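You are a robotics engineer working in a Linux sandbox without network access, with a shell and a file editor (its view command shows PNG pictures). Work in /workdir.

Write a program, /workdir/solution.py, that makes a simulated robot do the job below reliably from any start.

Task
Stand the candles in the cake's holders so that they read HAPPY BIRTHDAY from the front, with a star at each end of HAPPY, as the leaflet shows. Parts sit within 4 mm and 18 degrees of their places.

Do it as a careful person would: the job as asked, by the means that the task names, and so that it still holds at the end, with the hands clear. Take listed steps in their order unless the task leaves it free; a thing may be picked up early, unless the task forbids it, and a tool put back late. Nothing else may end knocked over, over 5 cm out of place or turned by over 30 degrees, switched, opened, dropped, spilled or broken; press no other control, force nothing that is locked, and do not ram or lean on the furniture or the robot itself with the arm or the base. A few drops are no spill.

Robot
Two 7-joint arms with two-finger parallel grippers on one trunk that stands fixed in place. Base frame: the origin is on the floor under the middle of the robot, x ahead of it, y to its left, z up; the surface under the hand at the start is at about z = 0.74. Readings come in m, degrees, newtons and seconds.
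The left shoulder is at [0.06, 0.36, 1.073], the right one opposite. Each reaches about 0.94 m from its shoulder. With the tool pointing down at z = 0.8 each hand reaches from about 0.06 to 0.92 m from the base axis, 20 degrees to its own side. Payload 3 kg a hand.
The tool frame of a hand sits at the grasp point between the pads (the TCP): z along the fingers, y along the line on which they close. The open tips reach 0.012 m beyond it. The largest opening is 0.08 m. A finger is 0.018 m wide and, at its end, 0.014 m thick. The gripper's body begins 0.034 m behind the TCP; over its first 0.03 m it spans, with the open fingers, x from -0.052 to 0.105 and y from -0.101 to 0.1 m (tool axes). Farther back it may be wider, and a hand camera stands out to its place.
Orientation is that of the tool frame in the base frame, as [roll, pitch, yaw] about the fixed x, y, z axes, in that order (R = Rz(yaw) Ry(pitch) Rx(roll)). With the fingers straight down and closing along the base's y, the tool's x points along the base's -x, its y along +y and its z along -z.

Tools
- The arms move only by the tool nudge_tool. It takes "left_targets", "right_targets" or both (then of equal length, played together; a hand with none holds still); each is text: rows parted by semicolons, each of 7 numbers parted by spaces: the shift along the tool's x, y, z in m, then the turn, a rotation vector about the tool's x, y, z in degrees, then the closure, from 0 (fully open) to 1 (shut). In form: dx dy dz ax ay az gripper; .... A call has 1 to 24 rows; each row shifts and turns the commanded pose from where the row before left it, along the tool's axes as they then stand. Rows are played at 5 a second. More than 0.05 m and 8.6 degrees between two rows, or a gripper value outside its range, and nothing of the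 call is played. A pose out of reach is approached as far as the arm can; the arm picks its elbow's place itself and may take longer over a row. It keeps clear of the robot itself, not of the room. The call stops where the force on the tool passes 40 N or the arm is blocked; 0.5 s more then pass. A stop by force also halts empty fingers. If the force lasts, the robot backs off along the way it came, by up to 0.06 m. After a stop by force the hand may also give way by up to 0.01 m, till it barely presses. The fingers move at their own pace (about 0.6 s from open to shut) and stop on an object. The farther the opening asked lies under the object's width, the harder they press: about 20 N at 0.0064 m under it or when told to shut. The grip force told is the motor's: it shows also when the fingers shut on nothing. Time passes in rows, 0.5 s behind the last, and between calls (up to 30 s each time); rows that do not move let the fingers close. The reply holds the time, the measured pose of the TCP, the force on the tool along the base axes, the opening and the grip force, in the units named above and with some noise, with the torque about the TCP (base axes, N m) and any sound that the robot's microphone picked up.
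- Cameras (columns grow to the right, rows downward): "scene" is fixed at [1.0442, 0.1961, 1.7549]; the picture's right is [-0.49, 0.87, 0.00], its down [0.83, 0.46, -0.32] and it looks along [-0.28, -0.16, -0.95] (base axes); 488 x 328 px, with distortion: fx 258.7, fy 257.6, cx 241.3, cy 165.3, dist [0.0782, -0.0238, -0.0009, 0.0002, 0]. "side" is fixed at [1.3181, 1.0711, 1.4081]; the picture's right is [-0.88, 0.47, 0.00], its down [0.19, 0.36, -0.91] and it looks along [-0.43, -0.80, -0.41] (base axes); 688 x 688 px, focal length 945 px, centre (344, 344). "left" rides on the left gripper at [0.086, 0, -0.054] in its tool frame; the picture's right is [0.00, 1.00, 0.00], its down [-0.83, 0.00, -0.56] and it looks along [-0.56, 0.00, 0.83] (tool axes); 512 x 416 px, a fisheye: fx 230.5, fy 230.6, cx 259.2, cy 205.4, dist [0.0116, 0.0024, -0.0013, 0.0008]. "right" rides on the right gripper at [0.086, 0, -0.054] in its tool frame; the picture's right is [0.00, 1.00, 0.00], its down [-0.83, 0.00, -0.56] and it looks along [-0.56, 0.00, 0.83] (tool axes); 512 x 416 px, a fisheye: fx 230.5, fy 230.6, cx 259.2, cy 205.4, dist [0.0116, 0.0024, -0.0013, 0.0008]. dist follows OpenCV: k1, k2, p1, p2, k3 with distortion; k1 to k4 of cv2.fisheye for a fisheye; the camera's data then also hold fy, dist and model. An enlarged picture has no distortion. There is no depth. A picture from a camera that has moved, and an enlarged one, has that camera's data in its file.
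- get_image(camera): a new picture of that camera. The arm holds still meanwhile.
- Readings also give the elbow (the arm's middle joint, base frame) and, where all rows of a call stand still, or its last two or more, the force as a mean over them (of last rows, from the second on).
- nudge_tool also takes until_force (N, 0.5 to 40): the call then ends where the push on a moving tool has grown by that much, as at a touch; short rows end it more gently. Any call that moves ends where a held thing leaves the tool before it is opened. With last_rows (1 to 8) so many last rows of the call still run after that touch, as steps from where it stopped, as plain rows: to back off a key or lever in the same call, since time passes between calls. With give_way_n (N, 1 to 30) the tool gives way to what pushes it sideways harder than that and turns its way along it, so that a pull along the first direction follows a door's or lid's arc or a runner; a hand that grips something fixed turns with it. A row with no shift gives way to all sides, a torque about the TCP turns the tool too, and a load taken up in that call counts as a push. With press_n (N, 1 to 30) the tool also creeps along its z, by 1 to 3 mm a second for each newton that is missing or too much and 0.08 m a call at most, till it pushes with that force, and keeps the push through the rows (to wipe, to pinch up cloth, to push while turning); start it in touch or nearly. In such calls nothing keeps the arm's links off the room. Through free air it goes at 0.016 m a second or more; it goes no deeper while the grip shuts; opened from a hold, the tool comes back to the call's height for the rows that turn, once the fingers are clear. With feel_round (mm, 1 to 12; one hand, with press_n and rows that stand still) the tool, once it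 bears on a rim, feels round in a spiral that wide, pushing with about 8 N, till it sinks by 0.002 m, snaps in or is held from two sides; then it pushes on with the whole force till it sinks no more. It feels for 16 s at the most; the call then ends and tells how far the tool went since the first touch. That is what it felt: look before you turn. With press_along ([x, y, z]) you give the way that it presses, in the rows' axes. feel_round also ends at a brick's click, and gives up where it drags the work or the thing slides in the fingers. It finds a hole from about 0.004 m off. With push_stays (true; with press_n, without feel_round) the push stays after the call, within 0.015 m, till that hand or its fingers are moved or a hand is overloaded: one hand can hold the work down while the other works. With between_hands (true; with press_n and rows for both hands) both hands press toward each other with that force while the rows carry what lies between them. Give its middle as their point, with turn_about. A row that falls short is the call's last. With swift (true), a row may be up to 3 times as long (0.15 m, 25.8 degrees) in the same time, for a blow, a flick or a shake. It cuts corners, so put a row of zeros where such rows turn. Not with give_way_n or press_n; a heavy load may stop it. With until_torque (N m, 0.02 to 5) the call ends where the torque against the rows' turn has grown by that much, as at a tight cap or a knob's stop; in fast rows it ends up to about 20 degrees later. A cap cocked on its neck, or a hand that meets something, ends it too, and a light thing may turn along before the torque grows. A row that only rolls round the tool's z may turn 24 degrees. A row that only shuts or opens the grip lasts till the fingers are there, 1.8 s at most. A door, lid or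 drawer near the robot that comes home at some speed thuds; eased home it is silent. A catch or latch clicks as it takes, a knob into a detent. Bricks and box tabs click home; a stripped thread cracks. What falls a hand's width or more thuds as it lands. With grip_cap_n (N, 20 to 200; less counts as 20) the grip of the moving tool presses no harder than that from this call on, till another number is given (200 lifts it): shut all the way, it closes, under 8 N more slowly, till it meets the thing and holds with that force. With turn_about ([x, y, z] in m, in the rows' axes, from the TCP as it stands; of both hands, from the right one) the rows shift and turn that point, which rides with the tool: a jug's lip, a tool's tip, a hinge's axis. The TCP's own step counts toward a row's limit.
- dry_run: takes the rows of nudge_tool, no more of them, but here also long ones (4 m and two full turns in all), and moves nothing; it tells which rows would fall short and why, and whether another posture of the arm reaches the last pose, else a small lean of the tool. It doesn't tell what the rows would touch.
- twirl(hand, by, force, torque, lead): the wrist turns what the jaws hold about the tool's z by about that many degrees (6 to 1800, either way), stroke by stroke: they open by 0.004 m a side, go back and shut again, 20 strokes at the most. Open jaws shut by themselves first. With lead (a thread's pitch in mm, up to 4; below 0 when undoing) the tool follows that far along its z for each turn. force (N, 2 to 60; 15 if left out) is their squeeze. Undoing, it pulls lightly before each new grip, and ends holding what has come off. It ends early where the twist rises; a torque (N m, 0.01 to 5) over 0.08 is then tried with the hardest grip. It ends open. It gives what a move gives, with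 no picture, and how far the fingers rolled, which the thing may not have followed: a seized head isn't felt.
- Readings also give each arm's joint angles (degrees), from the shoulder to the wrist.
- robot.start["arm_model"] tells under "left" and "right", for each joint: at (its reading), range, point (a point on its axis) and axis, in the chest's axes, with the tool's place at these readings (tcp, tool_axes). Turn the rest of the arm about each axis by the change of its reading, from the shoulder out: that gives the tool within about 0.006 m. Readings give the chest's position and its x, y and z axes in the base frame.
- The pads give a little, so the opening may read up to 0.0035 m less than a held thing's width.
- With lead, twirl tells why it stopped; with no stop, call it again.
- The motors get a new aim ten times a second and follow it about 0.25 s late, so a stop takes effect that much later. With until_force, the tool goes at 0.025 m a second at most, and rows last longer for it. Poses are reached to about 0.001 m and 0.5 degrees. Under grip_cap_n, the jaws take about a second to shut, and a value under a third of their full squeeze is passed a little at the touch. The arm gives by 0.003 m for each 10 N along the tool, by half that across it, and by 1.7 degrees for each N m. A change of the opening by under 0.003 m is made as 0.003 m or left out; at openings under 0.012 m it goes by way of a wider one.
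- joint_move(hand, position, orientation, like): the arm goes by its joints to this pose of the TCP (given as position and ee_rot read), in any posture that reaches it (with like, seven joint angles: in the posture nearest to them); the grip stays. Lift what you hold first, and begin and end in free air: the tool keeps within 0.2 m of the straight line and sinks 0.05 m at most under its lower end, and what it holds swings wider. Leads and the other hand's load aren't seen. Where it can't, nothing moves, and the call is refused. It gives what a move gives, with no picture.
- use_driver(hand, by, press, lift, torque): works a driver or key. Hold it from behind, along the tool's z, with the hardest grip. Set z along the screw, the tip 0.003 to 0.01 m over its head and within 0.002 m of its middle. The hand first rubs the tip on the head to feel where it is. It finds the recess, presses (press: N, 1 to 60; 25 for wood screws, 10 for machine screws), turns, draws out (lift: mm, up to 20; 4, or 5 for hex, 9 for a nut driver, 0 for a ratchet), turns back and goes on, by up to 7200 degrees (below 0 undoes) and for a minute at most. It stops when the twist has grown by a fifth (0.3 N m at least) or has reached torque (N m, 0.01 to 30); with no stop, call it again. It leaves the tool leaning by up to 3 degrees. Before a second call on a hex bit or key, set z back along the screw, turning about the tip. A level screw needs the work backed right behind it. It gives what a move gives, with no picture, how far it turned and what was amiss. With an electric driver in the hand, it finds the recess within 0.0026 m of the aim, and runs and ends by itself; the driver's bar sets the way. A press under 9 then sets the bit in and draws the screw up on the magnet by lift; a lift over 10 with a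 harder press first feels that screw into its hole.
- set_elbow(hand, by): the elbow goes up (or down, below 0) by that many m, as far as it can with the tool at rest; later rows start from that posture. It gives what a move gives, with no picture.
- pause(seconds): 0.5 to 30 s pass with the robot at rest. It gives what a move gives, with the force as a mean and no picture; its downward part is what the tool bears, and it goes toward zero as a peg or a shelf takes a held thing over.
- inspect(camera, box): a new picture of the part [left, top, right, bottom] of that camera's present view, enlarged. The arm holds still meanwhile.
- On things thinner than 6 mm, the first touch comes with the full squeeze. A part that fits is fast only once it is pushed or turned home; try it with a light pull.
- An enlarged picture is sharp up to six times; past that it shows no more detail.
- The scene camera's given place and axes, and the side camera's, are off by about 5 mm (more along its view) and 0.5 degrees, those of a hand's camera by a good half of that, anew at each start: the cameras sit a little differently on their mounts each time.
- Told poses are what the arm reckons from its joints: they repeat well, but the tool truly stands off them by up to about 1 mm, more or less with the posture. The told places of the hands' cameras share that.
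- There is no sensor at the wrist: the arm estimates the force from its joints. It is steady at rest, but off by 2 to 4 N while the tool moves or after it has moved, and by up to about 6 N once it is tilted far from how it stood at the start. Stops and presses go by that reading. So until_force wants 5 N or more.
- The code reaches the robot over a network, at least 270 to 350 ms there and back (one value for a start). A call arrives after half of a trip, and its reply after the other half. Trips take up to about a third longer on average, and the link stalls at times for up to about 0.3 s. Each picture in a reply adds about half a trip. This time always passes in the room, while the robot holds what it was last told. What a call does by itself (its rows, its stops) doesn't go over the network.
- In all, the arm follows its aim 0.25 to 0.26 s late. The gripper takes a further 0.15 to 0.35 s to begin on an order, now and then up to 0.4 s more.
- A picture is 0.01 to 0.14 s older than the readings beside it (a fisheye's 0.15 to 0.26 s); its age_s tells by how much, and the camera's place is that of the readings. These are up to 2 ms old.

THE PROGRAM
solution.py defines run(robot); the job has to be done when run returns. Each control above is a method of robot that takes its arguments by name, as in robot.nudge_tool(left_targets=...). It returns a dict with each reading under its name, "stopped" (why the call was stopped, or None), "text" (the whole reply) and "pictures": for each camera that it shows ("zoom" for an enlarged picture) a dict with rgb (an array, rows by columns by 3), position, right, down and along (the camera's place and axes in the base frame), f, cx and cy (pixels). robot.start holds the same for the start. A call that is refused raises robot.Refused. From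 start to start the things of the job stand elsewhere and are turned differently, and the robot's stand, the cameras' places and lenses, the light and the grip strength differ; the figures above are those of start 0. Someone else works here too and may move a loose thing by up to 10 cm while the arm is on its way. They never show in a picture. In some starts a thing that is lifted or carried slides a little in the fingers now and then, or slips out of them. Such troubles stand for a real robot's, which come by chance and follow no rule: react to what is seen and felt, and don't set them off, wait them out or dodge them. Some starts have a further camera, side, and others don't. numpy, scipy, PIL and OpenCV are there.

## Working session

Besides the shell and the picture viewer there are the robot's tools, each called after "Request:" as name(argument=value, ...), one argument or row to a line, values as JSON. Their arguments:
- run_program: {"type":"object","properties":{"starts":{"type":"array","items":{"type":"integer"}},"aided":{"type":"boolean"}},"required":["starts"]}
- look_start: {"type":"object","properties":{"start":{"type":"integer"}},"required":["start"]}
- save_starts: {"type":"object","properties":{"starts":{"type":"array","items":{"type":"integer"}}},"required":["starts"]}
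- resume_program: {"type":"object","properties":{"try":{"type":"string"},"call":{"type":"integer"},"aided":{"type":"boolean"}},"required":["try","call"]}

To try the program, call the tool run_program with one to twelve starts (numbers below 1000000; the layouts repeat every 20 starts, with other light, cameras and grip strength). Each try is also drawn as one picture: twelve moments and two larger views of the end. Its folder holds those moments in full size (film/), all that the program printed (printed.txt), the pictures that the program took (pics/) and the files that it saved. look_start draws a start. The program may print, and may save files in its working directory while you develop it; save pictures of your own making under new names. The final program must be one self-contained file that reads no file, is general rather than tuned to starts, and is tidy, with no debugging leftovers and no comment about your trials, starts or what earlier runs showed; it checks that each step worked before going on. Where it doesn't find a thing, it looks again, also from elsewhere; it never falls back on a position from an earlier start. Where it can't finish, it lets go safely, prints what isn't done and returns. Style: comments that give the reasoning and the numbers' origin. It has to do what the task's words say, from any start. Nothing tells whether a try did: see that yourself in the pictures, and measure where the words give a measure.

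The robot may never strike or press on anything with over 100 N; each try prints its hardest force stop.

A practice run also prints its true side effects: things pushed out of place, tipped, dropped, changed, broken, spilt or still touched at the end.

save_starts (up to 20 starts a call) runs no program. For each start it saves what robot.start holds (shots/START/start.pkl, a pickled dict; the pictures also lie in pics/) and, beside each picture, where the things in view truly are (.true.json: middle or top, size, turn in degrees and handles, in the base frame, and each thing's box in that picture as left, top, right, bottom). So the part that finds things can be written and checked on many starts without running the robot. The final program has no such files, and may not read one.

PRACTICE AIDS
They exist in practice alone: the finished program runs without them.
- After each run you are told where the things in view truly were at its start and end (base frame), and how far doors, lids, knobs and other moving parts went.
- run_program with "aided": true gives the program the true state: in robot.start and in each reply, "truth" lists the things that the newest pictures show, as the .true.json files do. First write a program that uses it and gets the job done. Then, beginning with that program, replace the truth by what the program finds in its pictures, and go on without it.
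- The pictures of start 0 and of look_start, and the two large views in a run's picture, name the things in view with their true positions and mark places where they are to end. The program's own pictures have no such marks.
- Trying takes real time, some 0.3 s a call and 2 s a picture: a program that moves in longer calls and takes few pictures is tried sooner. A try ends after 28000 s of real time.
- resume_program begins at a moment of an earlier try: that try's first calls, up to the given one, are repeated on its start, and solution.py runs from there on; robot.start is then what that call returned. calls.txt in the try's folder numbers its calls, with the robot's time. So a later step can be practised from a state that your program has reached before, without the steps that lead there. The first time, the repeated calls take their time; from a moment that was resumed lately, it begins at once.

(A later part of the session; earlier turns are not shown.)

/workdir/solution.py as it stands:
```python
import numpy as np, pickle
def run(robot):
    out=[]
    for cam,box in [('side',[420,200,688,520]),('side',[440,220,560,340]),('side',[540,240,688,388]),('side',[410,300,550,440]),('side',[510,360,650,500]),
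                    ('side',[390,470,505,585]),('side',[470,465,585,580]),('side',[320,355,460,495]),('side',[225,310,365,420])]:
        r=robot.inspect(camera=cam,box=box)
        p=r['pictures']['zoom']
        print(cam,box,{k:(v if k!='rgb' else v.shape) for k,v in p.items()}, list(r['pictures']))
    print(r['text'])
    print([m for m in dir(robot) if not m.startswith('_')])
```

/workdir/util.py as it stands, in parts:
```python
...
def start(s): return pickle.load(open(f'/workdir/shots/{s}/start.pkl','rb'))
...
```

View /workdir/my/a.png

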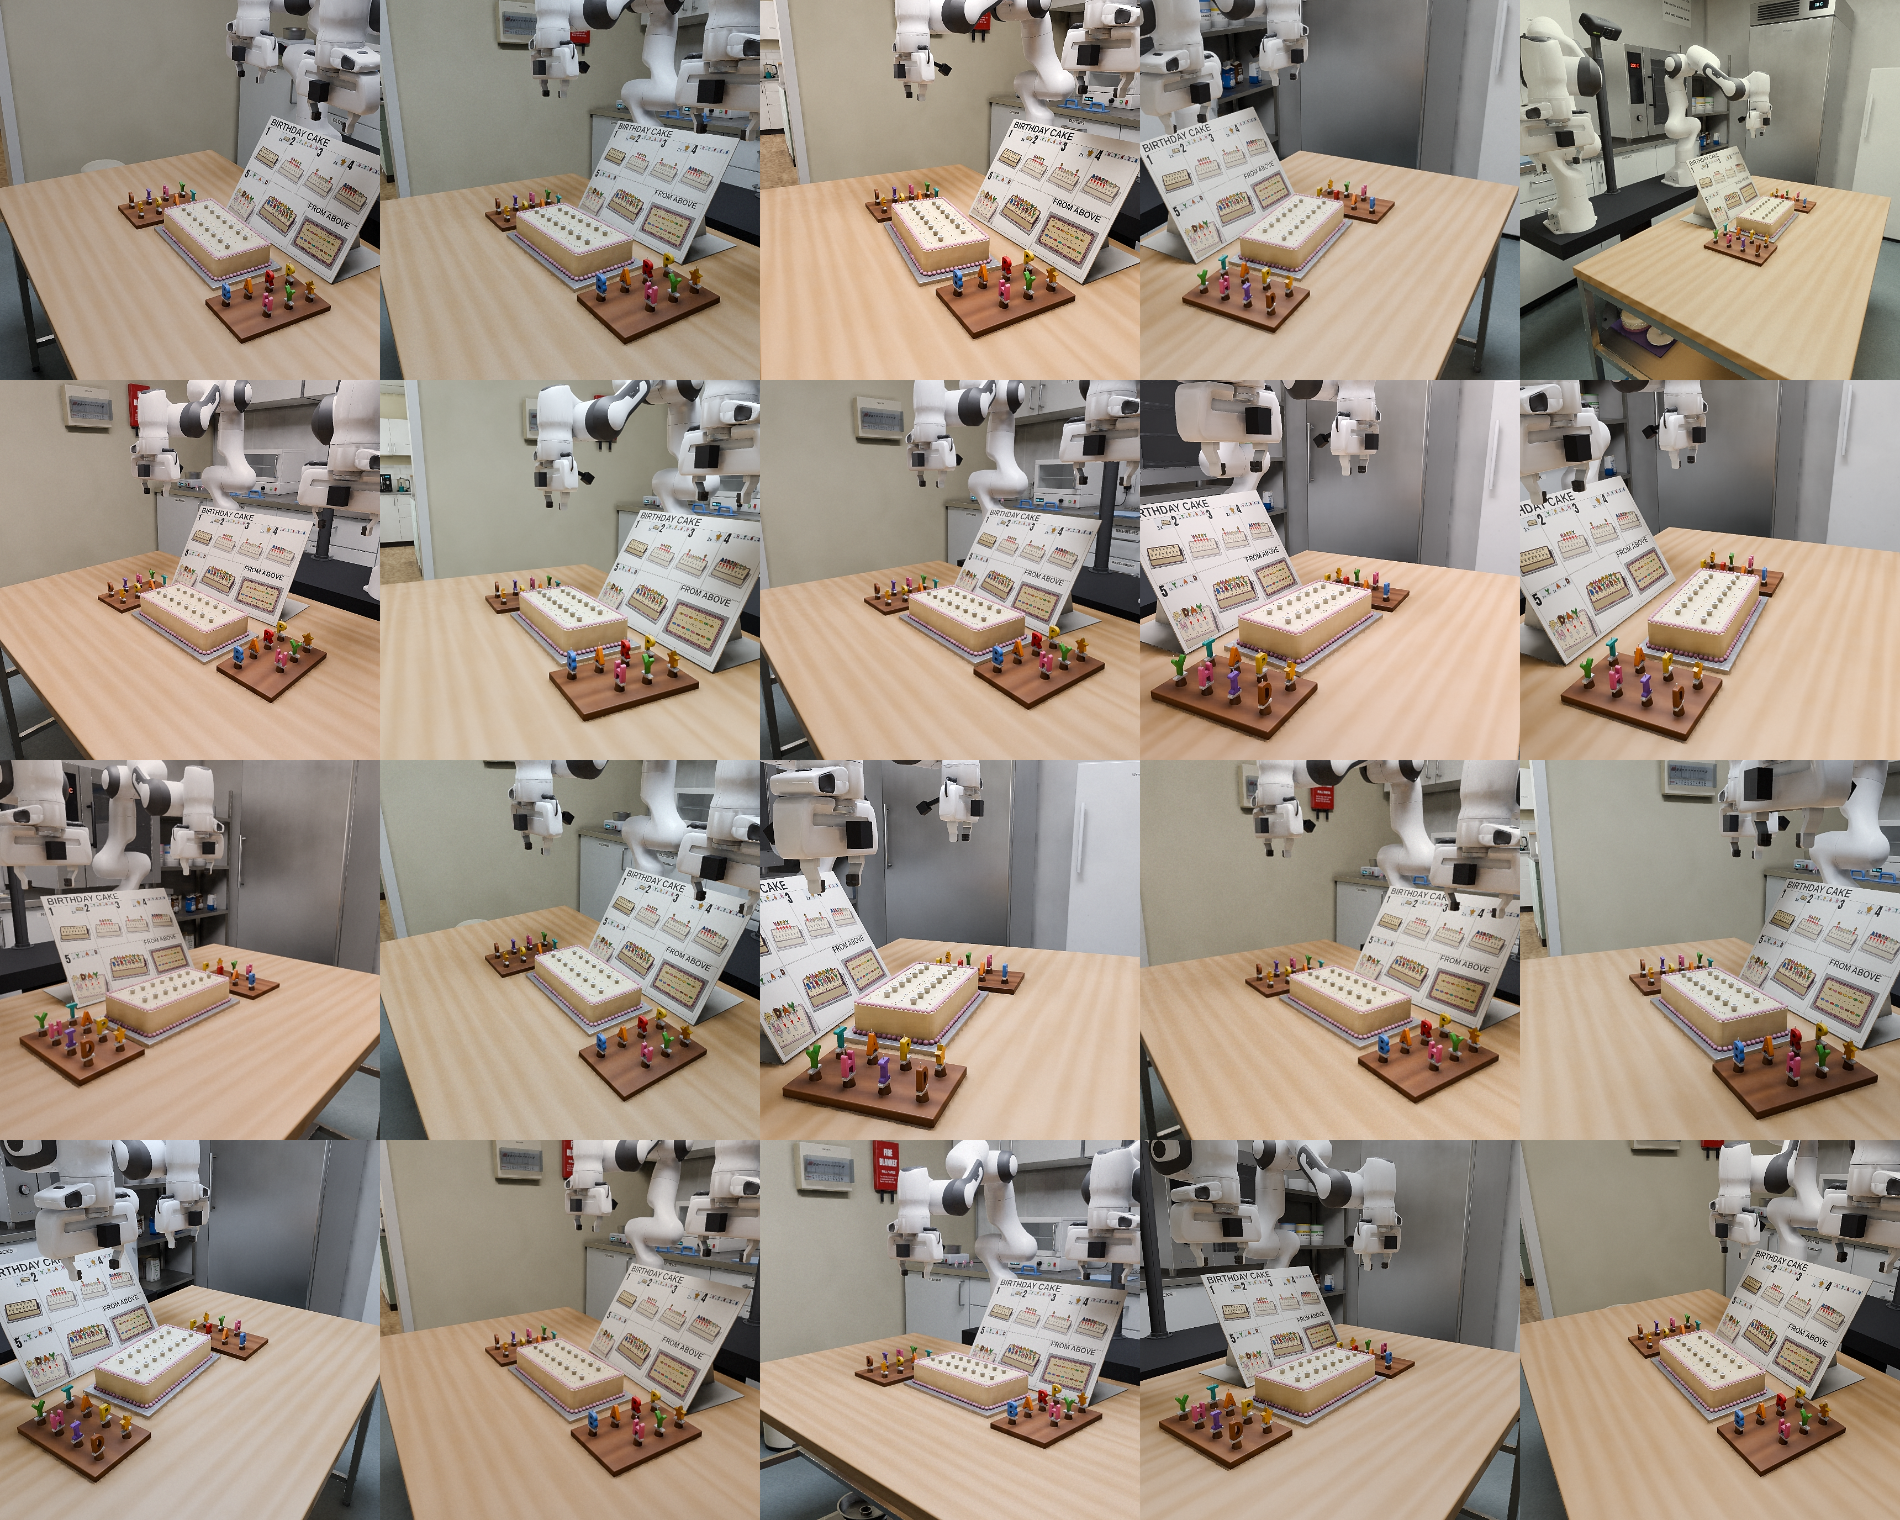

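```bash
cd /workdir; cat > base.py <<'EOF'
import numpy as np, cv2, pickle
from scipy.spatial.transform import Rotation as Rot

def down(yaw, lean=0.0):
    """tool frame: fingers down, tool x at azimuth yaw"""
    return (Rot.from_euler('z',yaw,degrees=True)*Rot.from_euler('x',180,degrees=True)*Rot.from_euler('y',lean,degrees=True)).as_matrix()
class Bot:
    def __init__(s,robot):
        s.r=robot; s.last=robot.start; s.grip={'left':0.,'right':0.}; s.log=[]
    def pose(s,h):
        return np.array(s.last[h+'_position']), Rot.from_euler('xyz',s.last[h+'_ee_rot'],degrees=True).as_matrix()
    def rows(s,h,way,step=0.04,grip=None):
        p,R=s.pose(h); g=s.grip[h] if grip is None else grip; out=[]
        for q,Q in way:
            q=np.array(q,float); Q=R if Q is None else Q
            rv=Rot.from_matrix(R.T@Q).as_rotvec()
            n=max(1,int(np.ceil(max(np.linalg.norm(q-p)/step,np.degrees(np.linalg.norm(rv))/8))))
            for i in range(n):
                Ri=R@Rot.from_rotvec(rv*i/n).as_matrix()
                out.append(np.r_[Ri.T@(q-p)/n,np.degrees(rv)/n,g])
            p,R=q,Q
        return out
    def play(s,h,rows,**kw):
        for i in range(0,len(rows),24):
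            s.last=s.r.nudge_tool(**{h+'_targets':'; '.join(' '.join('%.5f'%v for v in r) for r in rows[i:i+24])},**kw)
            s.grip[h]=rows[-1][6]
            if s.last['stopped']: print('STOPPED',s.last['stopped']); break
        return s.last
    def go(s,h,p,R=None,step=0.04,grip=None,**kw):
        s.play(h,s.rows(h,[(p,R)],step,grip),**kw)
        q,Q=s.pose(h)
        print(h,'err mm',np.round((q-p)*1000,1),'rot',None if R is None else np.round(Rot.from_matrix(Q@R.T).as_rotvec(degrees=True),2),'F',s.last[h+'_contact_force'],'w',s.last[h+'_width'],s.last[h+'_finger_force'],'t',s.last['clock'])
        return s.last
    def close(s,h,g,**kw):
        s.play(h,[np.r_[np.zeros(6),g]],**kw)
        print(h,'grip',g,s.last[h+'_width'],s.last[h+'_finger_force'],s.last[h+'_contact_force'],'t',s.last['clock'])
    def zoom(s,cam,box):
        r=s.r.inspect(camera=cam,box=[int(b) for b in box]); s.log.append((cam,box,{k:v for k,v in r.items() if k!='pictures'})); return r['pictures']['zoom']
    def pic(s,cam):
        r=s.r.get_image(camera=cam); s.log.append((cam,None,{k:v for k,v in r.items() if k!='pictures'})); return r['pictures'][cam]
EOF
cat > exp.py <<'EOF'
def run(robot):
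    b=Bot(robot)
    T=robot.start['truth']; print(T[0] if isinstance(T,list) else T)
    h='left'
    r=robot.dry_run(left_targets='-0.5 0 0.2 0 0 0 0'); print(r.keys()); print(r['text'])
    p,R=b.pose(h)
    b.go(h,[0.64,0.29,1.05],down(90)); print(b.last['text']); print(b.last['pictures'].keys())
    b.go(h,[0.637,0.29,0.88],down(90),grip=0.7)
    b.pic(h)
    b.zoom(h,[180,170,340,330])
    b.go(h,[0.637,0.29,0.83],down(90))
    b.pic(h)
    b.zoom(h,[180,190,340,350])
    b.go(h,[0.637,0.29,0.789],down(90),step=0.01)
    b.zoom(h,[200,200,320,320])
    b.close(h,1.0,grip_cap_n=20)
    print(b.last['text'])
    b.zoom(h,[200,200,320,320])
    b.zoom('side',[420,420,600,600])
    b.go(h,[0.637,0.29,0.795],down(90),step=0.002)
    b.go(h,[0.637,0.29,0.83],down(90),step=0.01)
    b.zoom(h,[200,200,320,320])
    b.zoom('side',[420,400,600,580])
    b.go(h,[0.637,0.29,0.89],down(90))
    b.go(h,[0.652,0.0175,0.89],down(90))
    b.pic(h)
    b.zoom(h,[160,130,360,330])
    b.go(h,[0.652,0.0175,0.86],down(90))
    b.zoom(h,[200,200,320,320])
    b.pic('side')
    print(b.last['text'])
    print(b.log[-1])
EOF
cat base.py exp.py > solution.py
```

```text
(no output)
```

Request:
run_program(
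  starts=[1],
  aided=true,
)

```text
start 1: the program ran to its end; ended at 24 s after 24 calls; force stops 0; side effects: bd h1 is still touched; picture: runs/003_start1/film.png
truly, at the start (base frame, m): birthday cake middle [0.623, 0.001, 0.779], turned 92.0 degrees; star candle middle [0.529, 0.29, 0.778], turned 90.0 degrees; letter h candle middle [0.583, -0.29, 0.778], turned 90.0 degrees; letter a candle middle [0.637, 0.222, 0.778], turned 90.0 degrees; letter p candle middle [0.637, -0.222, 0.778], turned 90.0 degrees; letter p candle middle [0.529, 0.222, 0.778], turned 90.0 degrees; letter y candle middle [0.529, -0.29, 0.778], turned 90.0 degrees; star candle middle [0.691, -0.222, 0.778], turned 90.0 degrees; letter b candle middle [0.691, 0.222, 0.778], turned 90.0 degrees; letter i candle middle [0.637, -0.29, 0.778], turned 90.0 degrees; letter r candle middle [0.583, 0.222, 0.778], turned 90.0 degrees; letter t candle middle [0.529, -0.222, 0.778], turned 90.0 degrees; letter h candle middle [0.637, 0.29, 0.778], turned 90.0 degrees; letter d candle middle [0.691, -0.29, 0.778], turned 90.0 degrees; letter a candle middle [0.583, -0.222, 0.778], turned 90.0 degrees; letter y candle middle [0.583, 0.29, 0.778], turned 90.0 degrees
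truly, at the end (base frame, m): birthday cake middle [0.623, 0.001, 0.779], turned 92.0 degrees; star candle middle [0.529, 0.29, 0.778], turned 90.0 degrees; letter h candle middle [0.583, -0.29, 0.778], turned 90.0 degrees; letter a candle middle [0.637, 0.222, 0.778], turned 90.0 degrees; letter p candle middle [0.637, -0.222, 0.778], turned 90.0 degrees; letter p candle middle [0.529, 0.222, 0.778], turned 90.0 degrees; letter y candle middle [0.529, -0.29, 0.778], turned 90.0 degrees; star candle middle [0.691, -0.222, 0.778], turned 90.0 degrees; letter b candle middle [0.691, 0.222, 0.778], turned 90.0 degrees; letter i candle middle [0.637, -0.29, 0.778], turned 90.0 degrees; letter r candle middle [0.583, 0.222, 0.778], turned 90.0 degrees; letter t candle middle [0.529, -0.222, 0.778], turned 90.0 degrees; letter h candle middle [0.652, 0.018, 0.849], turned 90.0 degrees; letter d candle middle [0.691, -0.29, 0.778], turned 90.0 degrees; letter a candle middle [0.583, -0.222, 0.778], turned 90.0 degrees; letter y candle middle [0.583, 0.29, 0.778], turned 90.0 degrees
02, 1.073]
chest axes: [[1.0, 0.0, 0.0002], [0.0, 1.0, 0.0], [-0.0002, 0.0, 1.0]]
('side', None, {'stopped': None, 'text': 'taken', 'taken': '', 'truth': [{'name': 'birthday cake', 'centre': [0.623, 0.001, 0.779], 'size': [0.316, 0.186, 0.078], 'yaw': 92.0, 'tilt': 0, 'foot_top_z': [0.74, 0.818]}, {'name': 'star candle', 'centre': [0.529, 0.29, 0.778], 'size': [0.026, 0.008, 0.047], 'yaw': 90.0, 'tilt': 0, 'foot_top_z': [0.754, 0.801]}, {'name': 'letter h candle', 'centre': [0.583, -0.29, 0.778], 'size': [0.024, 0.008, 0.047], 'yaw': 90.0, 'tilt': 0, 'foot_top_z': [0.754, 0.801]}, {'name': 'letter a candle', 'centre': [0.637, 0.222, 0.778], 'size': [0.024, 0.008, 0.047], 'yaw': 90.0, 'tilt': 0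, 'foot_top_z': [0.754, 0.801]}, {'name': 'letter p candle', 'centre': [0.637, -0.222, 0.778], 'size': [0.024, 0.008, 0.047], 'yaw': 90.0, 'tilt': 0, 'foot_top_z': [0.754, 0.801]}, {'name': 'letter p candle', 'centre': [0.529, 0.222, 0.778], 'size': [0.024, 0.008, 0.047], 'yaw': 90.0, 'tilt': 0, 'foot_top_z': [0.755, 0.801]}, {'name': 'letter y candle', 'centre': [0.529, -0.29, 0.778], 'size': [0.024, 0.008, 0.047], 'yaw': 90.0, 'tilt': 0, 'foot_top_z': [0.754, 0.801]}, {'name': 'star candle', 'centre': [0.691, -0.222, 0.778], 'size': [0.026, 0.008, 0.047], 'yaw': 90.0, 'tilt': 0, 'foot_top_z': [0.754, 0.801]}, {'name': 'letter b candle', 'centre': [0.691, 0.222, 0.778], 'size': [0.024, 0.008, 0.047], 'yaw': 90.0, 'tilt': 0, 'foot_top_z': [0.754, 0.801]}, {'name': 'letter i candle', 'centre': [0.637, -0.29, 0.778], 'size': [0.024, 0.008, 0.047], 'yaw': 90.0, 'tilt': 0, 'foot_top_z': [0.754, 0.801]}, {'name': 'letter r candle', 'centre': [0.583, 0.222, 0.778], 'size': [0.024, 0.008, 0.047], 'yaw': 90.0, 'tilt': 0, 'foot_top_z': [0.754, 0.801]}, {'name': 'letter t candle', 'centre': [0.529, -0.222, 0.778], 'size': [0.024, 0.008, 0.047], 'yaw': 90.0, 'tilt': 0, 'foot_top_z': [0.754, 0.801]}, {'name': 'letter h candle', 'centre': [0.652, 0.018, 0.849], 'size': [0.024, 0.008, 0.047], 'yaw': 90.0, 'tilt': 0, 'foot_top_z': [0.826, 0.873]}, {'name': 'letter d candle', 'centre': [0.691, -0.29, 0.778], 'size': [0.024, 0.008, 0.047], 'yaw': 90.0, 'tilt': 0, 'foot_top_z': [0.754, 0.801]}, {'name': 'letter a candle', 'centre': [0.583, -0.222, 0.778], 'size': [0.024, 0.008, 0.047], 'yaw': 90.0, 'tilt': 0, 'foot_top_z': [0.754, 0.801]}, {'name': 'letter y candle', 'centre': [0.583, 0.29, 0.778], 'size': [0.024, 0.008, 0.047], 'yaw': 90.0, 'tilt': 0, 'foot_top_z': [0.754, 0.801]}]})
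```

```bash
cd /workdir; cut -c1-300 runs/003_start1/printed.txt | grep -v -E "^(right_|chest)"; ls runs/003_start1/pics/*.png; cat > mont.py <<'EOF'
import sys,cv2,numpy as np
out,cols,w=sys.argv[1],int(sys.argv[2]),int(sys.argv[3]); fs=sys.argv[4:]
ims=[]
for f in fs:
    im=cv2.imread(f); h=int(round(im.shape[0]*w/im.shape[1])); im=cv2.resize(im,(w,h),interpolation=cv2.INTER_AREA if w<im.shape[1] else cv2.INTER_CUBIC)
    cv2.putText(im,f.split('/')[-1][:-4],(4,14),0,0.45,(0,255,255),1); ims.append(im)
H=max(i.shape[0] for i in ims)
ims=[np.pad(i,((0,H-i.shape[0]),(0,0),(0,0))) for i in ims]
while len(ims)%cols: ims.append(np.zeros_like(ims[0]))
cv2.imwrite(out,np.vstack([np.hstack(ims[i:i+cols]) for i in range(0,len(ims),cols)]))
EOF
python3 mont.py my/a.png 4 480 $(ls runs/003_start1/pics/*.png | grep -v 000_); cat runs/003_start1/pics/002_zoom.json
```

```text
{'name': 'birthday cake', 'centre': [0.623, 0.001, 0.779], 'size': [0.316, 0.186, 0.078], 'yaw': 92.0, 'tilt': 0, 'foot_top_z': [0.74, 0.818]}
dict_keys(['stopped', 'text', 'left hand would fall short', 'truth', 'pictures'])
left hand would fall short: row 1 (row 1: the arm is stretched; short by 0.14 m and 0.0 degrees; no clear posture reaches the last pose from here)
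left err mm [ 0.2  0.1 -0.4] rot [0.1 0.2 0. ] F [1.1, 0.6, -0.8] w 0.0801 0.0 t 3.5
clock: 3.5
left_position: [0.6402, 0.2901, 1.0496]
left_ee_rot: [-179.8, -0.1, 90.0]
left_contact_force: [1.1, 0.6, -0.8]
left_wrist_torque: [-0.07, 0.05, -0.03]
left_width: 0.0801
left_finger_force: 0.0
left_joint angles: [5.8, 7.4, 1.1, 112.3, -0.2, 60.4, -82.9]
left_elbow: [0.1821, 0.346, 1.3759]
left joints allow a turn about the tool's z of: [120.0, -200.0]
dict_keys([])
left err mm [ 0.9 -0.4  0.6] rot [-0.1 -0.3  0.2] F [1.2, -1.3, -0.1] w 0.0241 0.1 t 5.4
left err mm [-0.5  0.1 -0.6] rot [ 0.1  0.2 -0.4] F [0.5, 0.2, -0.3] w 0.0241 0.0 t 7.5
left err mm [ 0.3 -0.2  0.5] rot [-0.1 -0.2  0.2] F [-0.1, -0.9, -0.2] w 0.0241 0.1 t 10.3
left grip 1.0 0.0076 21.1 [-0.3, -0.7, -0.4] t 12.2
clock: 12.2
left_position: [0.6373, 0.2898, 0.7895]
left_ee_rot: [179.8, 0.1, 90.2]
left_contact_force: [-0.3, -0.7, -0.4]
left_mean force: [-0.1, -0.77, -0.33]
left_wrist_torque: [-0.12, -0.07, -0.01]
left_width: 0.0076
left_finger_force: 21.1
left_joint angles: [5.3, 32.4, 1.6, 119.5, -1.7, 27.9, -81.8]
left_elbow: [0.298, 0.3359, 1.2958]
left joints allow a turn about the tool's z of: [160.0, -240.0]
left err mm [-0.5  0.1 -0.6] rot [-0.1 -0.2  0.2] F [0.2, -0.7, -1.2] w 0.0076 21.6 t 14.7
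left err mm [0.1 0.6 0.6] rot [ 0.1  0.3 -0.3] F [1.3, 0.4, -0.5] w 0.0076 21.4 t 16.3
left err mm [ 0.4  0.1 -0.8] rot [ 0.  -0.1  0.1] F [1.6, -0.1, -2.2] w 0.0076 20.6 t 18.6
left err mm [-0.3  0.   0.3] rot [ 0.1 -0.2  0.2] F [1.8, -0.2, -0.9] w 0.0076 20.7 t 20.8
left err mm [ 0.3 -0.2  1.3] rot [ 0.1  0.2 -0.4] F [1.3, -0.3, -1.4] w 0.0076 21.2 t 22.8
clock: 22.8
left_position: [0.6523, 0.0173, 0.8613]
left_ee_rot: [-179.8, -0.1, 89.6]
left_contact_force: [1.3, -0.3, -1.4]
left_wrist_torque: [0.03, 0.0, 0.09]
left_width: 0.0076
left_finger_force: 21.2
left_joint angles: [24.8, 38.4, 6.1, 94.8, -5.1, 47.3, -57.3]
left_elbow: [0.2929, 0.2431, 1.2701]
left joints allow a turn about the tool's z of: [170.0, -200.0]
('side', None, {'stopped': None, 'text': 'taken', 'taken': '', 'truth': [{'name': 'birthday cake', 'centre': [0.623, 0.001, 0.779], 'size': [0.316, 0.186, 0.078], 'yaw': 92.0, 'tilt': 0, 'foot_top_z': [0.74, 0.818]}, {'name': 'star candle', 'centre': [0.529, 0.29, 0.778], 'size': [0.026, 0.008, 0.04
runs/003_start1/pics/000_left.png
runs/003_start1/pics/000_right.png
runs/003_start1/pics/000_scene.png
runs/003_start1/pics/000_side.png
runs/003_start1/pics/005_left.png
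runs/003_start1/pics/006_zoom.png
runs/003_start1/pics/008_left.png
runs/003_start1/pics/009_zoom.png
runs/003_start1/pics/011_zoom.png
runs/003_start1/pics/014_zoom.png
runs/003_start1/pics/015_zoom.png
runs/003_start1/pics/019_zoom.png
runs/003_start1/pics/020_zoom.png
runs/003_start1/pics/023_left.png
runs/003_start1/pics/024_zoom.png
runs/003_start1/pics/027_zoom.png
runs/003_start1/pics/028_side.pngcat: runs/003_start1/pics/002_zoom.json: No such file or directory
```

View /workdir/my/a.png

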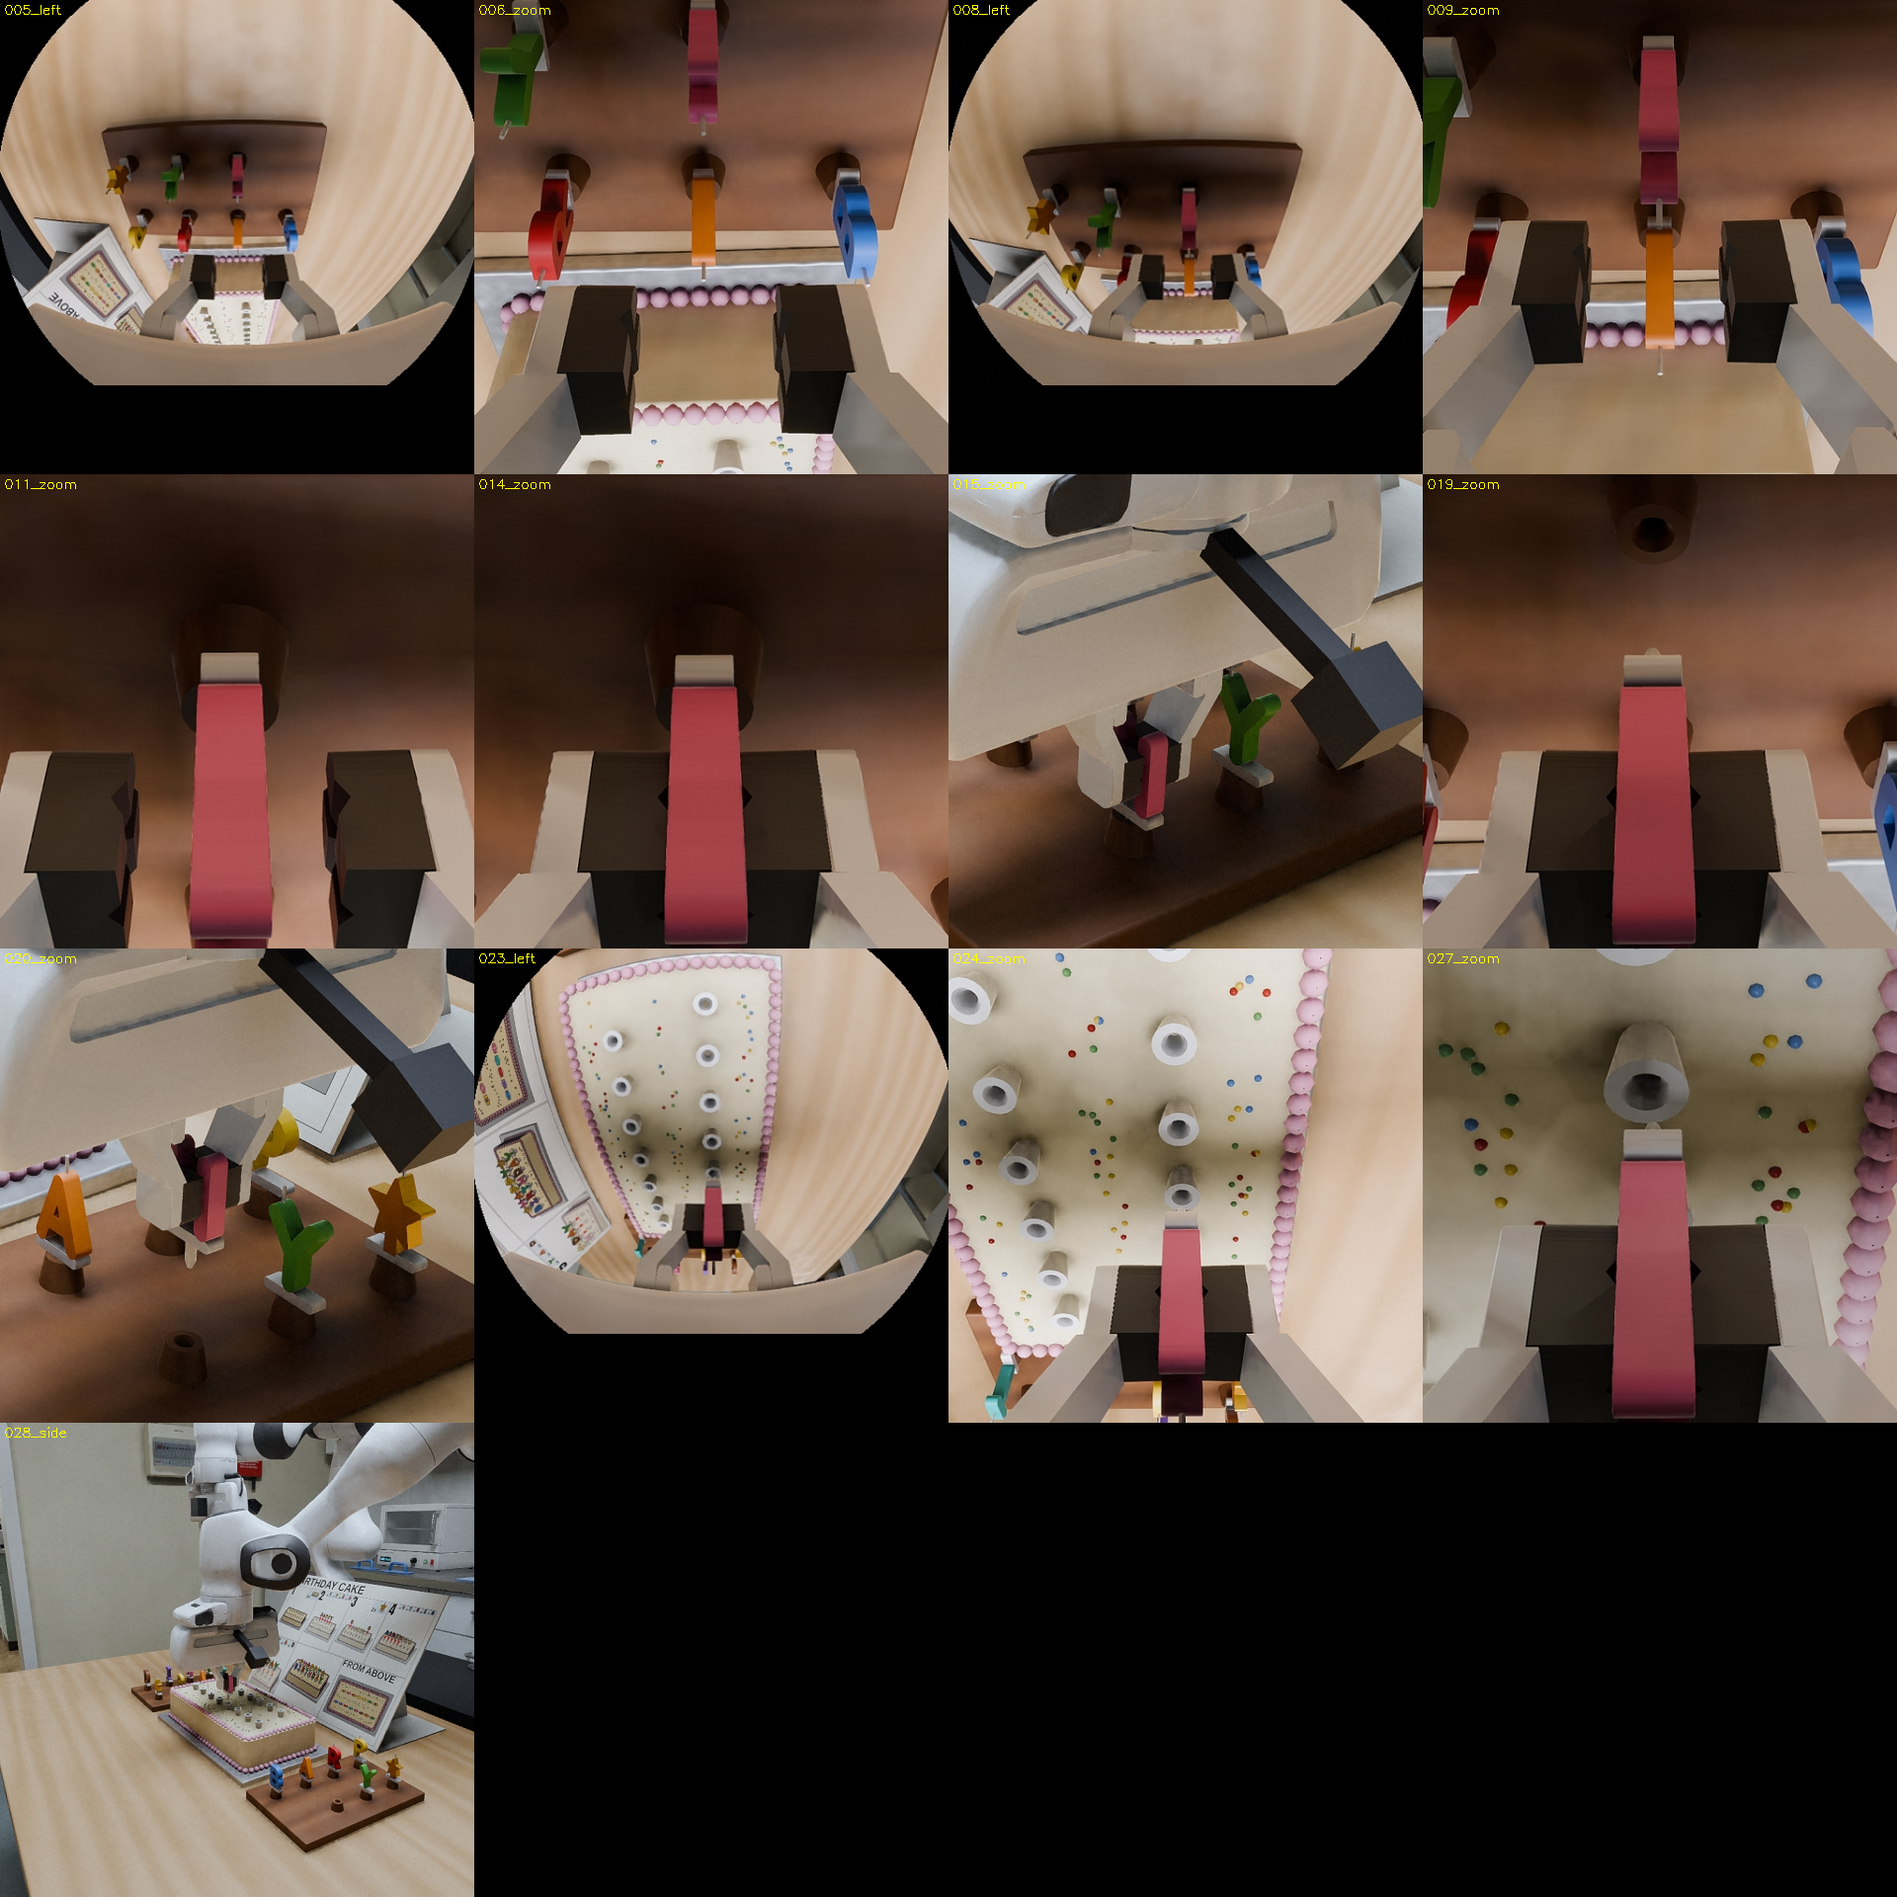

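```bash
cd /workdir; python3 - <<'EOF'
s=open('base.py').read()
s=s.replace("s.log=[]\n","s.log=[]; s.cmd={h:s.pose(h) for h in ('left','right')}\n")
s=s.replace("p,R=s.pose(h); g=s.grip[h]","p,R=s.cmd[h]; g=s.grip[h]")
s=s.replace("            p,R=q,Q\n        return out","            p,R=q,Q\n        s.cmd[h]=(p,R)\n        return out")
s=s.replace("    def close(s","""    def rest(s,h,t=0.5):
        s.last=s.r.pause(seconds=t); q,Q=s.pose(h); p,R=s.cmd[h]
        print('   rest err mm',np.round((q-p)*1000,1),'rot',np.round(Rot.from_matrix(Q@R.T).as_rotvec(degrees=True),2),'F',s.last.get(h+'_mean force'),'t',s.last['clock'])
    def truth(s,name,near=None):
        r=s.r.get_image(camera='scene'); T=[t for t in r['truth'] if name in t['name']]
        if near is not None: T=sorted(T,key=lambda t:np.linalg.norm(np.array(t['centre'])-near))[:1]
        print('   TRUTH',T); return T
    def close(s""")
open('base.py','w').write(s)
EOF
cat > exp.py <<'EOF'
def run(robot):
    b=Bot(robot)
    h='left'
    b.go(h,[0.64,0.29,1.05],down(90)); b.rest(h); b.rest(h)
    b.go(h,[0.637,0.29,0.83],down(90),grip=0.7); b.rest(h); b.rest(h,2)
    b.go(h,[0.637,0.29,0.789],down(90),step=0.01); b.rest(h)
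    b.close(h,1.0,grip_cap_n=20)
    b.go(h,[0.637,0.29,0.90],down(90),step=0.02); b.rest(h)
    c=np.array([0.623,0.001]); a=np.radians(2); ex=np.array([np.cos(a),np.sin(a)]); ey=np.array([-ex[1],ex[0]])
    H=c+ex*0.029+ey*0.0155
    b.go(h,[*(H-ey*0.06),0.90],down(92)); b.rest(h)
    b.zoom(h,[215,30,300,115])
    b.go(h,[*(H-ey*0.086),0.86],down(92)); b.rest(h)
    b.zoom(h,[215,25,300,110])
    b.go(h,[*H,0.86],down(92)); b.rest(h)
    for z in [0.853,0.850,0.847,0.845,0.843,0.842,0.841,0.840,0.8395,0.839]:
        b.go(h,[*H,z],down(92),step=0.002); b.rest(h); print([l for l in b.last['text'].split('\n') if 'sound' in l or 'hear' in l])
        if b.last[h+'_mean force'][2]>4: break
    b.truth('letter h',[*H,0.83])
    b.go(h,[*H,0.844],down(92),step=0.002); b.rest(h)
    b.truth('letter h',[*H,0.83])
    b.close(h,0.75)
    b.truth('letter h',[*H,0.83])
    b.zoom(h,[200,200,320,320])
    b.go(h,[*H,0.90],down(92),step=0.02)
    b.truth('letter h',[*H,0.83]); b.truth('cake')
    b.zoom('side',[300,330,500,530])
    # reach
    p,R=b.cmd[h]
    for z in (0.79,0.845,0.9):
      for d in (0.785,0.795,0.80,0.805,0.81):
        q=np.array([0.06+d*np.cos(-0.3),0.36+d*np.sin(-0.3),z]); v=R.T@(q-p)
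        r=robot.dry_run(left_targets='%f %f %f 0 0 0 0'%tuple(v)); print(z,d,r['text'],[k for k in r if k not in('text','stopped','truth','pictures')])
EOF
cat base.py exp.py > solution.py
```

```text
(no output)
```

Request:
run_program(
  starts=[1],
  aided=true,
)

```text
start 1: the program ran to its end; ended at 67 s after 63 calls; force stops 0; side effects: none; picture: runs/004_start1/film.png
truly, at the start (base frame, m): birthday cake middle [0.623, 0.001, 0.779], turned 92.0 degrees; star candle middle [0.529, 0.29, 0.778], turned 90.0 degrees; letter h candle middle [0.583, -0.29, 0.778], turned 90.0 degrees; letter a candle middle [0.637, 0.222, 0.778], turned 90.0 degrees; letter p candle middle [0.637, -0.222, 0.778], turned 90.0 degrees; letter p candle middle [0.529, 0.222, 0.778], turned 90.0 degrees; letter y candle middle [0.529, -0.29, 0.778], turned 90.0 degrees; star candle middle [0.691, -0.222, 0.778], turned 90.0 degrees; letter b candle middle [0.691, 0.222, 0.778], turned 90.0 degrees; letter i candle middle [0.637, -0.29, 0.778], turned 90.0 degrees; letter r candle middle [0.583, 0.222, 0.778], turned 90.0 degrees; letter t candle middle [0.529, -0.222, 0.778], turned 90.0 degrees; letter h candle middle [0.637, 0.29, 0.778], turned 90.0 degrees; letter d candle middle [0.691, -0.29, 0.778], turned 90.0 degrees; letter a candle middle [0.583, -0.222, 0.778], turned 90.0 degrees; letter y candle middle [0.583, 0.29, 0.778], turned 90.0 degrees
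truly, at the end (base frame, m): birthday cake middle [0.623, 0.0, 0.779], turned 92.0 degrees; star candle middle [0.529, 0.29, 0.778], turned 90.0 degrees; letter h candle middle [0.583, -0.29, 0.778], turned 90.0 degrees; letter a candle middle [0.637, 0.222, 0.778], turned 90.0 degrees; letter p candle middle [0.637, -0.222, 0.778], turned 90.0 degrees; letter p candle middle [0.529, 0.222, 0.778], turned 90.0 degrees; letter y candle middle [0.529, -0.29, 0.778], turned 90.0 degrees; star candle middle [0.691, -0.222, 0.778], turned 90.0 degrees; letter b candle middle [0.691, 0.222, 0.778], turned 90.0 degrees; letter i candle middle [0.637, -0.29, 0.778], turned 90.0 degrees; letter r candle middle [0.583, 0.222, 0.778], turned 90.0 degrees; letter t candle middle [0.529, -0.222, 0.778], turned 90.0 degrees; letter h candle middle [0.651, 0.017, 0.83], turned 92.0 degrees; letter d candle middle [0.691, -0.29, 0.778], turned 90.0 degrees; letter a candle middle [0.583, -0.222, 0.778], turned 90.0 degrees; letter y candle middle [0.583, 0.29, 0.778], turned 90.0 degrees
076 21.2 t 51.8
   rest err mm [ 0.1 -0.4  1. ] rot [ 0.11 -0.2  -0.2 ] F [-2.55, 0.71, 4.24] t 53.2
[]
   TRUTH [{'name': 'letter h candle', 'centre': [0.651, 0.017, 0.83], 'size': [0.024, 0.008, 0.047], 'yaw': 92.0, 'tilt': 0, 'foot_top_z': [0.806, 0.853]}]
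left err mm [ 0.1 -0.4 -1.1] rot [ 0.2  -0.09 -0.2 ] F [-0.1, -0.4, -1.7] w 0.0076 21.1 t 55.0
   rest err mm [ 0.2 -0.5 -0.9] rot [ 0.2  -0.09 -0.2 ] F [-0.41, -0.37, -1.71] t 56.4
   TRUTH [{'name': 'letter h candle', 'centre': [0.651, 0.017, 0.832], 'size': [0.024, 0.008, 0.047], 'yaw': 92.0, 'tilt': 0, 'foot_top_z': [0.809, 0.856]}]
left grip 0.75 0.0196 0.1 [0.0, -0.5, -1.7] t 58.2
   TRUTH [{'name': 'letter h candle', 'centre': [0.651, 0.017, 0.83], 'size': [0.024, 0.008, 0.047], 'yaw': 92.0, 'tilt': 0, 'foot_top_z': [0.806, 0.853]}]
left err mm [-0.   0.3 -0.5] rot [ 0.1 -0.1 -0.1] F [1.2, -0.3, -1.0] w 0.0196 0.1 t 60.5
   TRUTH [{'name': 'letter h candle', 'centre': [0.651, 0.017, 0.83], 'size': [0.024, 0.008, 0.047], 'yaw': 92.0, 'tilt': 0, 'foot_top_z': [0.806, 0.853]}]
   TRUTH [{'name': 'birthday cake', 'centre': [0.623, 0.0, 0.779], 'size': [0.316, 0.186, 0.078], 'yaw': 92.0, 'tilt': 0, 'foot_top_z': [0.74, 0.818]}]
0.79 0.785 every row is in reach ['every row is in reach']
0.79 0.795 every row is in reach ['every row is in reach']
0.79 0.8 every row is in reach ['every row is in reach']
0.79 0.805 every row is in reach ['every row is in reach']
0.79 0.81 left hand would fall short: row 1 (row 1: the arm is stretched; short by 0.011 m and 0.0 degrees; no clear posture reaches the last pose from here; it does with the tool turned by [1.0, -30.0, 0.0] degrees about the base axes) ['left hand would fall short']
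0.845 0.785 every row is in reach ['every row is in reach']
0.845 0.795 every row is in reach ['every row is in reach']
0.845 0.8 every row is in reach ['every row is in reach']
0.845 0.805 every row is in reach ['every row is in reach']
0.845 0.81 every row is in reach ['every row is in reach']
0.9 0.785 every row is in reach ['every row is in reach']
0.9 0.795 every row is in reach ['every row is in reach']
0.9 0.8 every row is in reach ['every row is in reach']
0.9 0.805 every row is in reach ['every row is in reach']
0.9 0.81 left hand would fall short: row 1 (row 1: the arm is stretched; short by 0.005 m and 0.0 degrees; no clear posture reaches the last pose from here; it does with the tool turned by [1.0, -30.0, 0.0] degrees about the base axes) ['left hand would fall short']
```

```bash
cd /workdir; cut -c1-200 runs/004_start1/printed.txt | grep -v -E "^(right_|chest|\[\])" | head -42; python3 mont.py my/a.png 4 480 $(ls runs/004_start1/pics/*zoom.png | grep -v 000_); cat $(ls runs/004_start1/pics/*zoom.json | head -2)
```

```text
left err mm [ 0.1 -0.4  0.1] rot [ 0.  -0.  -0.1] F [0.5, 1.0, -0.3] w 0.0801 0.0 t 3.1
   rest err mm [ 0.1 -0.4 -0.3] rot [0. 0. 0.] F [0.74, 1.26, -0.41] t 4.4
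   rest err mm [ 0.1 -0.3 -0.3] rot [0. 0. 0.] F [0.73, 1.24, -0.45] t 5.8
left err mm [ 0.3 -0.2 -0.6] rot [-0.  -0.1  0. ] F [0.1, 0.3, -0.1] w 0.0241 0.0 t 7.8
   rest err mm [ 0.2  0.3 -0.5] rot [-0.  -0.1  0. ] F [0.64, 0.43, -0.31] t 9.1
   rest err mm [ 0.2  0.3 -0.5] rot [-0.  -0.1  0. ] F [0.62, 0.45, -0.28] t 11.9
left err mm [ 0.4  0.1 -0.1] rot [-0.  -0.1  0. ] F [1.2, 0.6, -1.4] w 0.0241 0.1 t 13.8
   rest err mm [0.4 0.1 0. ] rot [-0.  -0.1  0. ] F [1.24, 0.71, -1.54] t 15.2
left grip 1.0 0.0076 20.9 [1.3, 0.8, -1.6] t 16.6
left err mm [-0.2  0.5 -0.9] rot [0. 0. 0.] F [1.4, -0.1, -1.8] w 0.0076 21.1 t 18.7
   rest err mm [ 0.4 -0.1 -0.6] rot [-0.  -0.1  0. ] F [1.64, -0.2, -1.57] t 20.1
left err mm [-0.1 -0.2  0.1] rot [ 0.21 -0.19 -0.1 ] F [1.7, -0.8, -1.9] w 0.0076 21.2 t 22.7
   rest err mm [-0.3 -0.  -0.1] rot [ 0.11 -0.2  -0.2 ] F [1.51, -0.82, -2.12] t 24.1
left err mm [ 0.5 -0.5  0.1] rot [ 0.11 -0.3  -0.2 ] F [0.2, -0.3, -0.4] w 0.0076 21.1 t 25.7
   rest err mm [ 0.4 -0.2 -0.3] rot [ 0.11 -0.2  -0.2 ] F [0.08, -0.39, -0.99] t 27.1
left err mm [-0.2 -0.   0.1] rot [ 0.01 -0.2  -0.2 ] F [0.5, 0.8, -0.8] w 0.0076 21.3 t 28.9
   rest err mm [-0.   0.2  0. ] rot [ 0.11 -0.2  -0.2 ] F [0.55, 0.67, -0.7] t 30.3
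left err mm [ 0.1  0.1 -0.9] rot [ 0.21 -0.19 -0.2 ] F [-0.3, 0.9, -0.8] w 0.0076 20.9 t 31.9
   rest err mm [ 0.1  0.1 -0.8] rot [ 0.11 -0.2  -0.2 ] F [-0.53, 1.06, -0.69] t 33.2
left err mm [-0.   0.1 -0.2] rot [ 0.11 -0.2  -0.2 ] F [-1.1, 0.9, -0.9] w 0.0076 20.9 t 34.5
   rest err mm [-0.   0.2  0. ] rot [ 0.11 -0.2  -0.2 ] F [-1.17, 0.93, -0.77] t 35.8
left err mm [-0.3 -0.  -0.4] rot [ 0.1 -0.1 -0.2] F [-1.1, 0.2, -0.4] w 0.0076 20.9 t 37.0
   rest err mm [-0.2  0.1 -0.2] rot [ 0.1 -0.1 -0.2] F [-1.26, 0.28, -0.37] t 38.4
left err mm [-0.1 -0.1 -0.9] rot [ 0.1 -0.1 -0.2] F [-1.6, 0.5, -1.3] w 0.0076 20.4 t 39.6
   rest err mm [-0.1 -0.1 -0.7] rot [ 0.1 -0.1 -0.2] F [-1.25, 0.33, -1.31] t 41.0
left err mm [-0.  -0.2 -1. ] rot [ 0.11 -0.2  -0.2 ] F [-0.9, 0.3, -1.7] w 0.0076 21.6 t 42.2
   rest err mm [-0.  -0.2 -0.8] rot [ 0.11 -0.2  -0.2 ] F [-0.93, 0.26, -1.66] t 43.5
left err mm [-0.4 -0.1 -1. ] rot [ 0.11 -0.2  -0.2 ] F [-0.9, 0.1, -1.6] w 0.0076 21.3 t 44.6
   rest err mm [-0.3 -0.1 -1. ] rot [ 0.11 -0.2  -0.2 ] F [-0.77, 0.11, -1.56] t 45.9
left err mm [-0.3 -0.1 -0.4] rot [ 0.11 -0.2  -0.2 ] F [-1.0, 0.0, -0.8] w 0.0076 21.2 t 47.0
   rest err mm [-0.4 -0.1 -0.4] rot [ 0.1 -0.1 -0.2] F [-1.5, 0.42, 0.58] t 48.3
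left err mm [-0.5 -0.   0.6] rot [ 0.1 -0.1 -0.2] F [-2.5, 1.0, 3.2] w 0.0076 20.7 t 49.4
   rest err mm [-0.6 -0.   0.6] rot [ 0.1 -0.1 -0.2] F [-2.02, 0.69, 1.95] t 50.7
left err mm [-0.1 -0.3  1. ] rot [ 0.2  -0.09 -0.2 ] F [-4.3, 1.7, 6.4] w 0.0076 21.2 t 51.8
   rest err mm [ 0.1 -0.4  1. ] rot [ 0.11 -0.2  -0.2 ] F [-2.55, 0.71, 4.24] t 53.2
   TRUTH [{'name': 'letter h candle', 'centre': [0.651, 0.017, 0.83], 'size': [0.024, 0.008, 0.047], 'yaw': 92.0, 'tilt': 0, 'foot_top_z': [0.806, 0.853]}]
left err mm [ 0.1 -0.4 -1.1] rot [ 0.2  -0.09 -0.2 ] F [-0.1, -0.4, -1.7] w 0.0076 21.1 t 55.0
   rest err mm [ 0.2 -0.5 -0.9] rot [ 0.2  -0.09 -0.2 ] F [-0.41, -0.37, -1.71] t 56.4
   TRUTH [{'name': 'letter h candle', 'centre': [0.651, 0.017, 0.832], 'size': [0.024, 0.008, 0.047], 'yaw': 92.0, 'tilt': 0, 'foot_top_z': [0.809, 0.856]}]
left grip 0.75 0.0196 0.1 [0.0, -0.5, -1.7] t 58.2
   TRUTH [{'name': 'letter h candle', 'centre': [0.651, 0.017, 0.83], 'size': [0.024, 0.008, 0.047], 'yaw': 92.0, 'tilt': 0, 'foot_top_z': [0.806, 0.853]}]
left err mm [-0.   0.3 -0.5] rot [ 0.1 -0.1 -0.1] F [1.2, -0.3, -1.0] w 0.0196 0.1 t 60.5
{"position": [0.6502, 0.0433, 0.9541], "right": [0.9995, 0.0326, 0.0027], "down": [0.0254, -0.8273, 0.5612], "along": [0.0204, -0.5608, -0.8277], "f": 941.4, "cx": 264.7, "cy": 900.0, "age_s": 0.195}{"position": [0.6519, 0.0169, 0.9141], "right": [0.9995, 0.0327, 0.0026], "down": [0.0256, -0.8276, 0.5607], "along": [0.0205, -0.5603, -0.828], "f": 914.5, "cx": 264.7, "cy": 912.1, "age_s": 0.19}
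```

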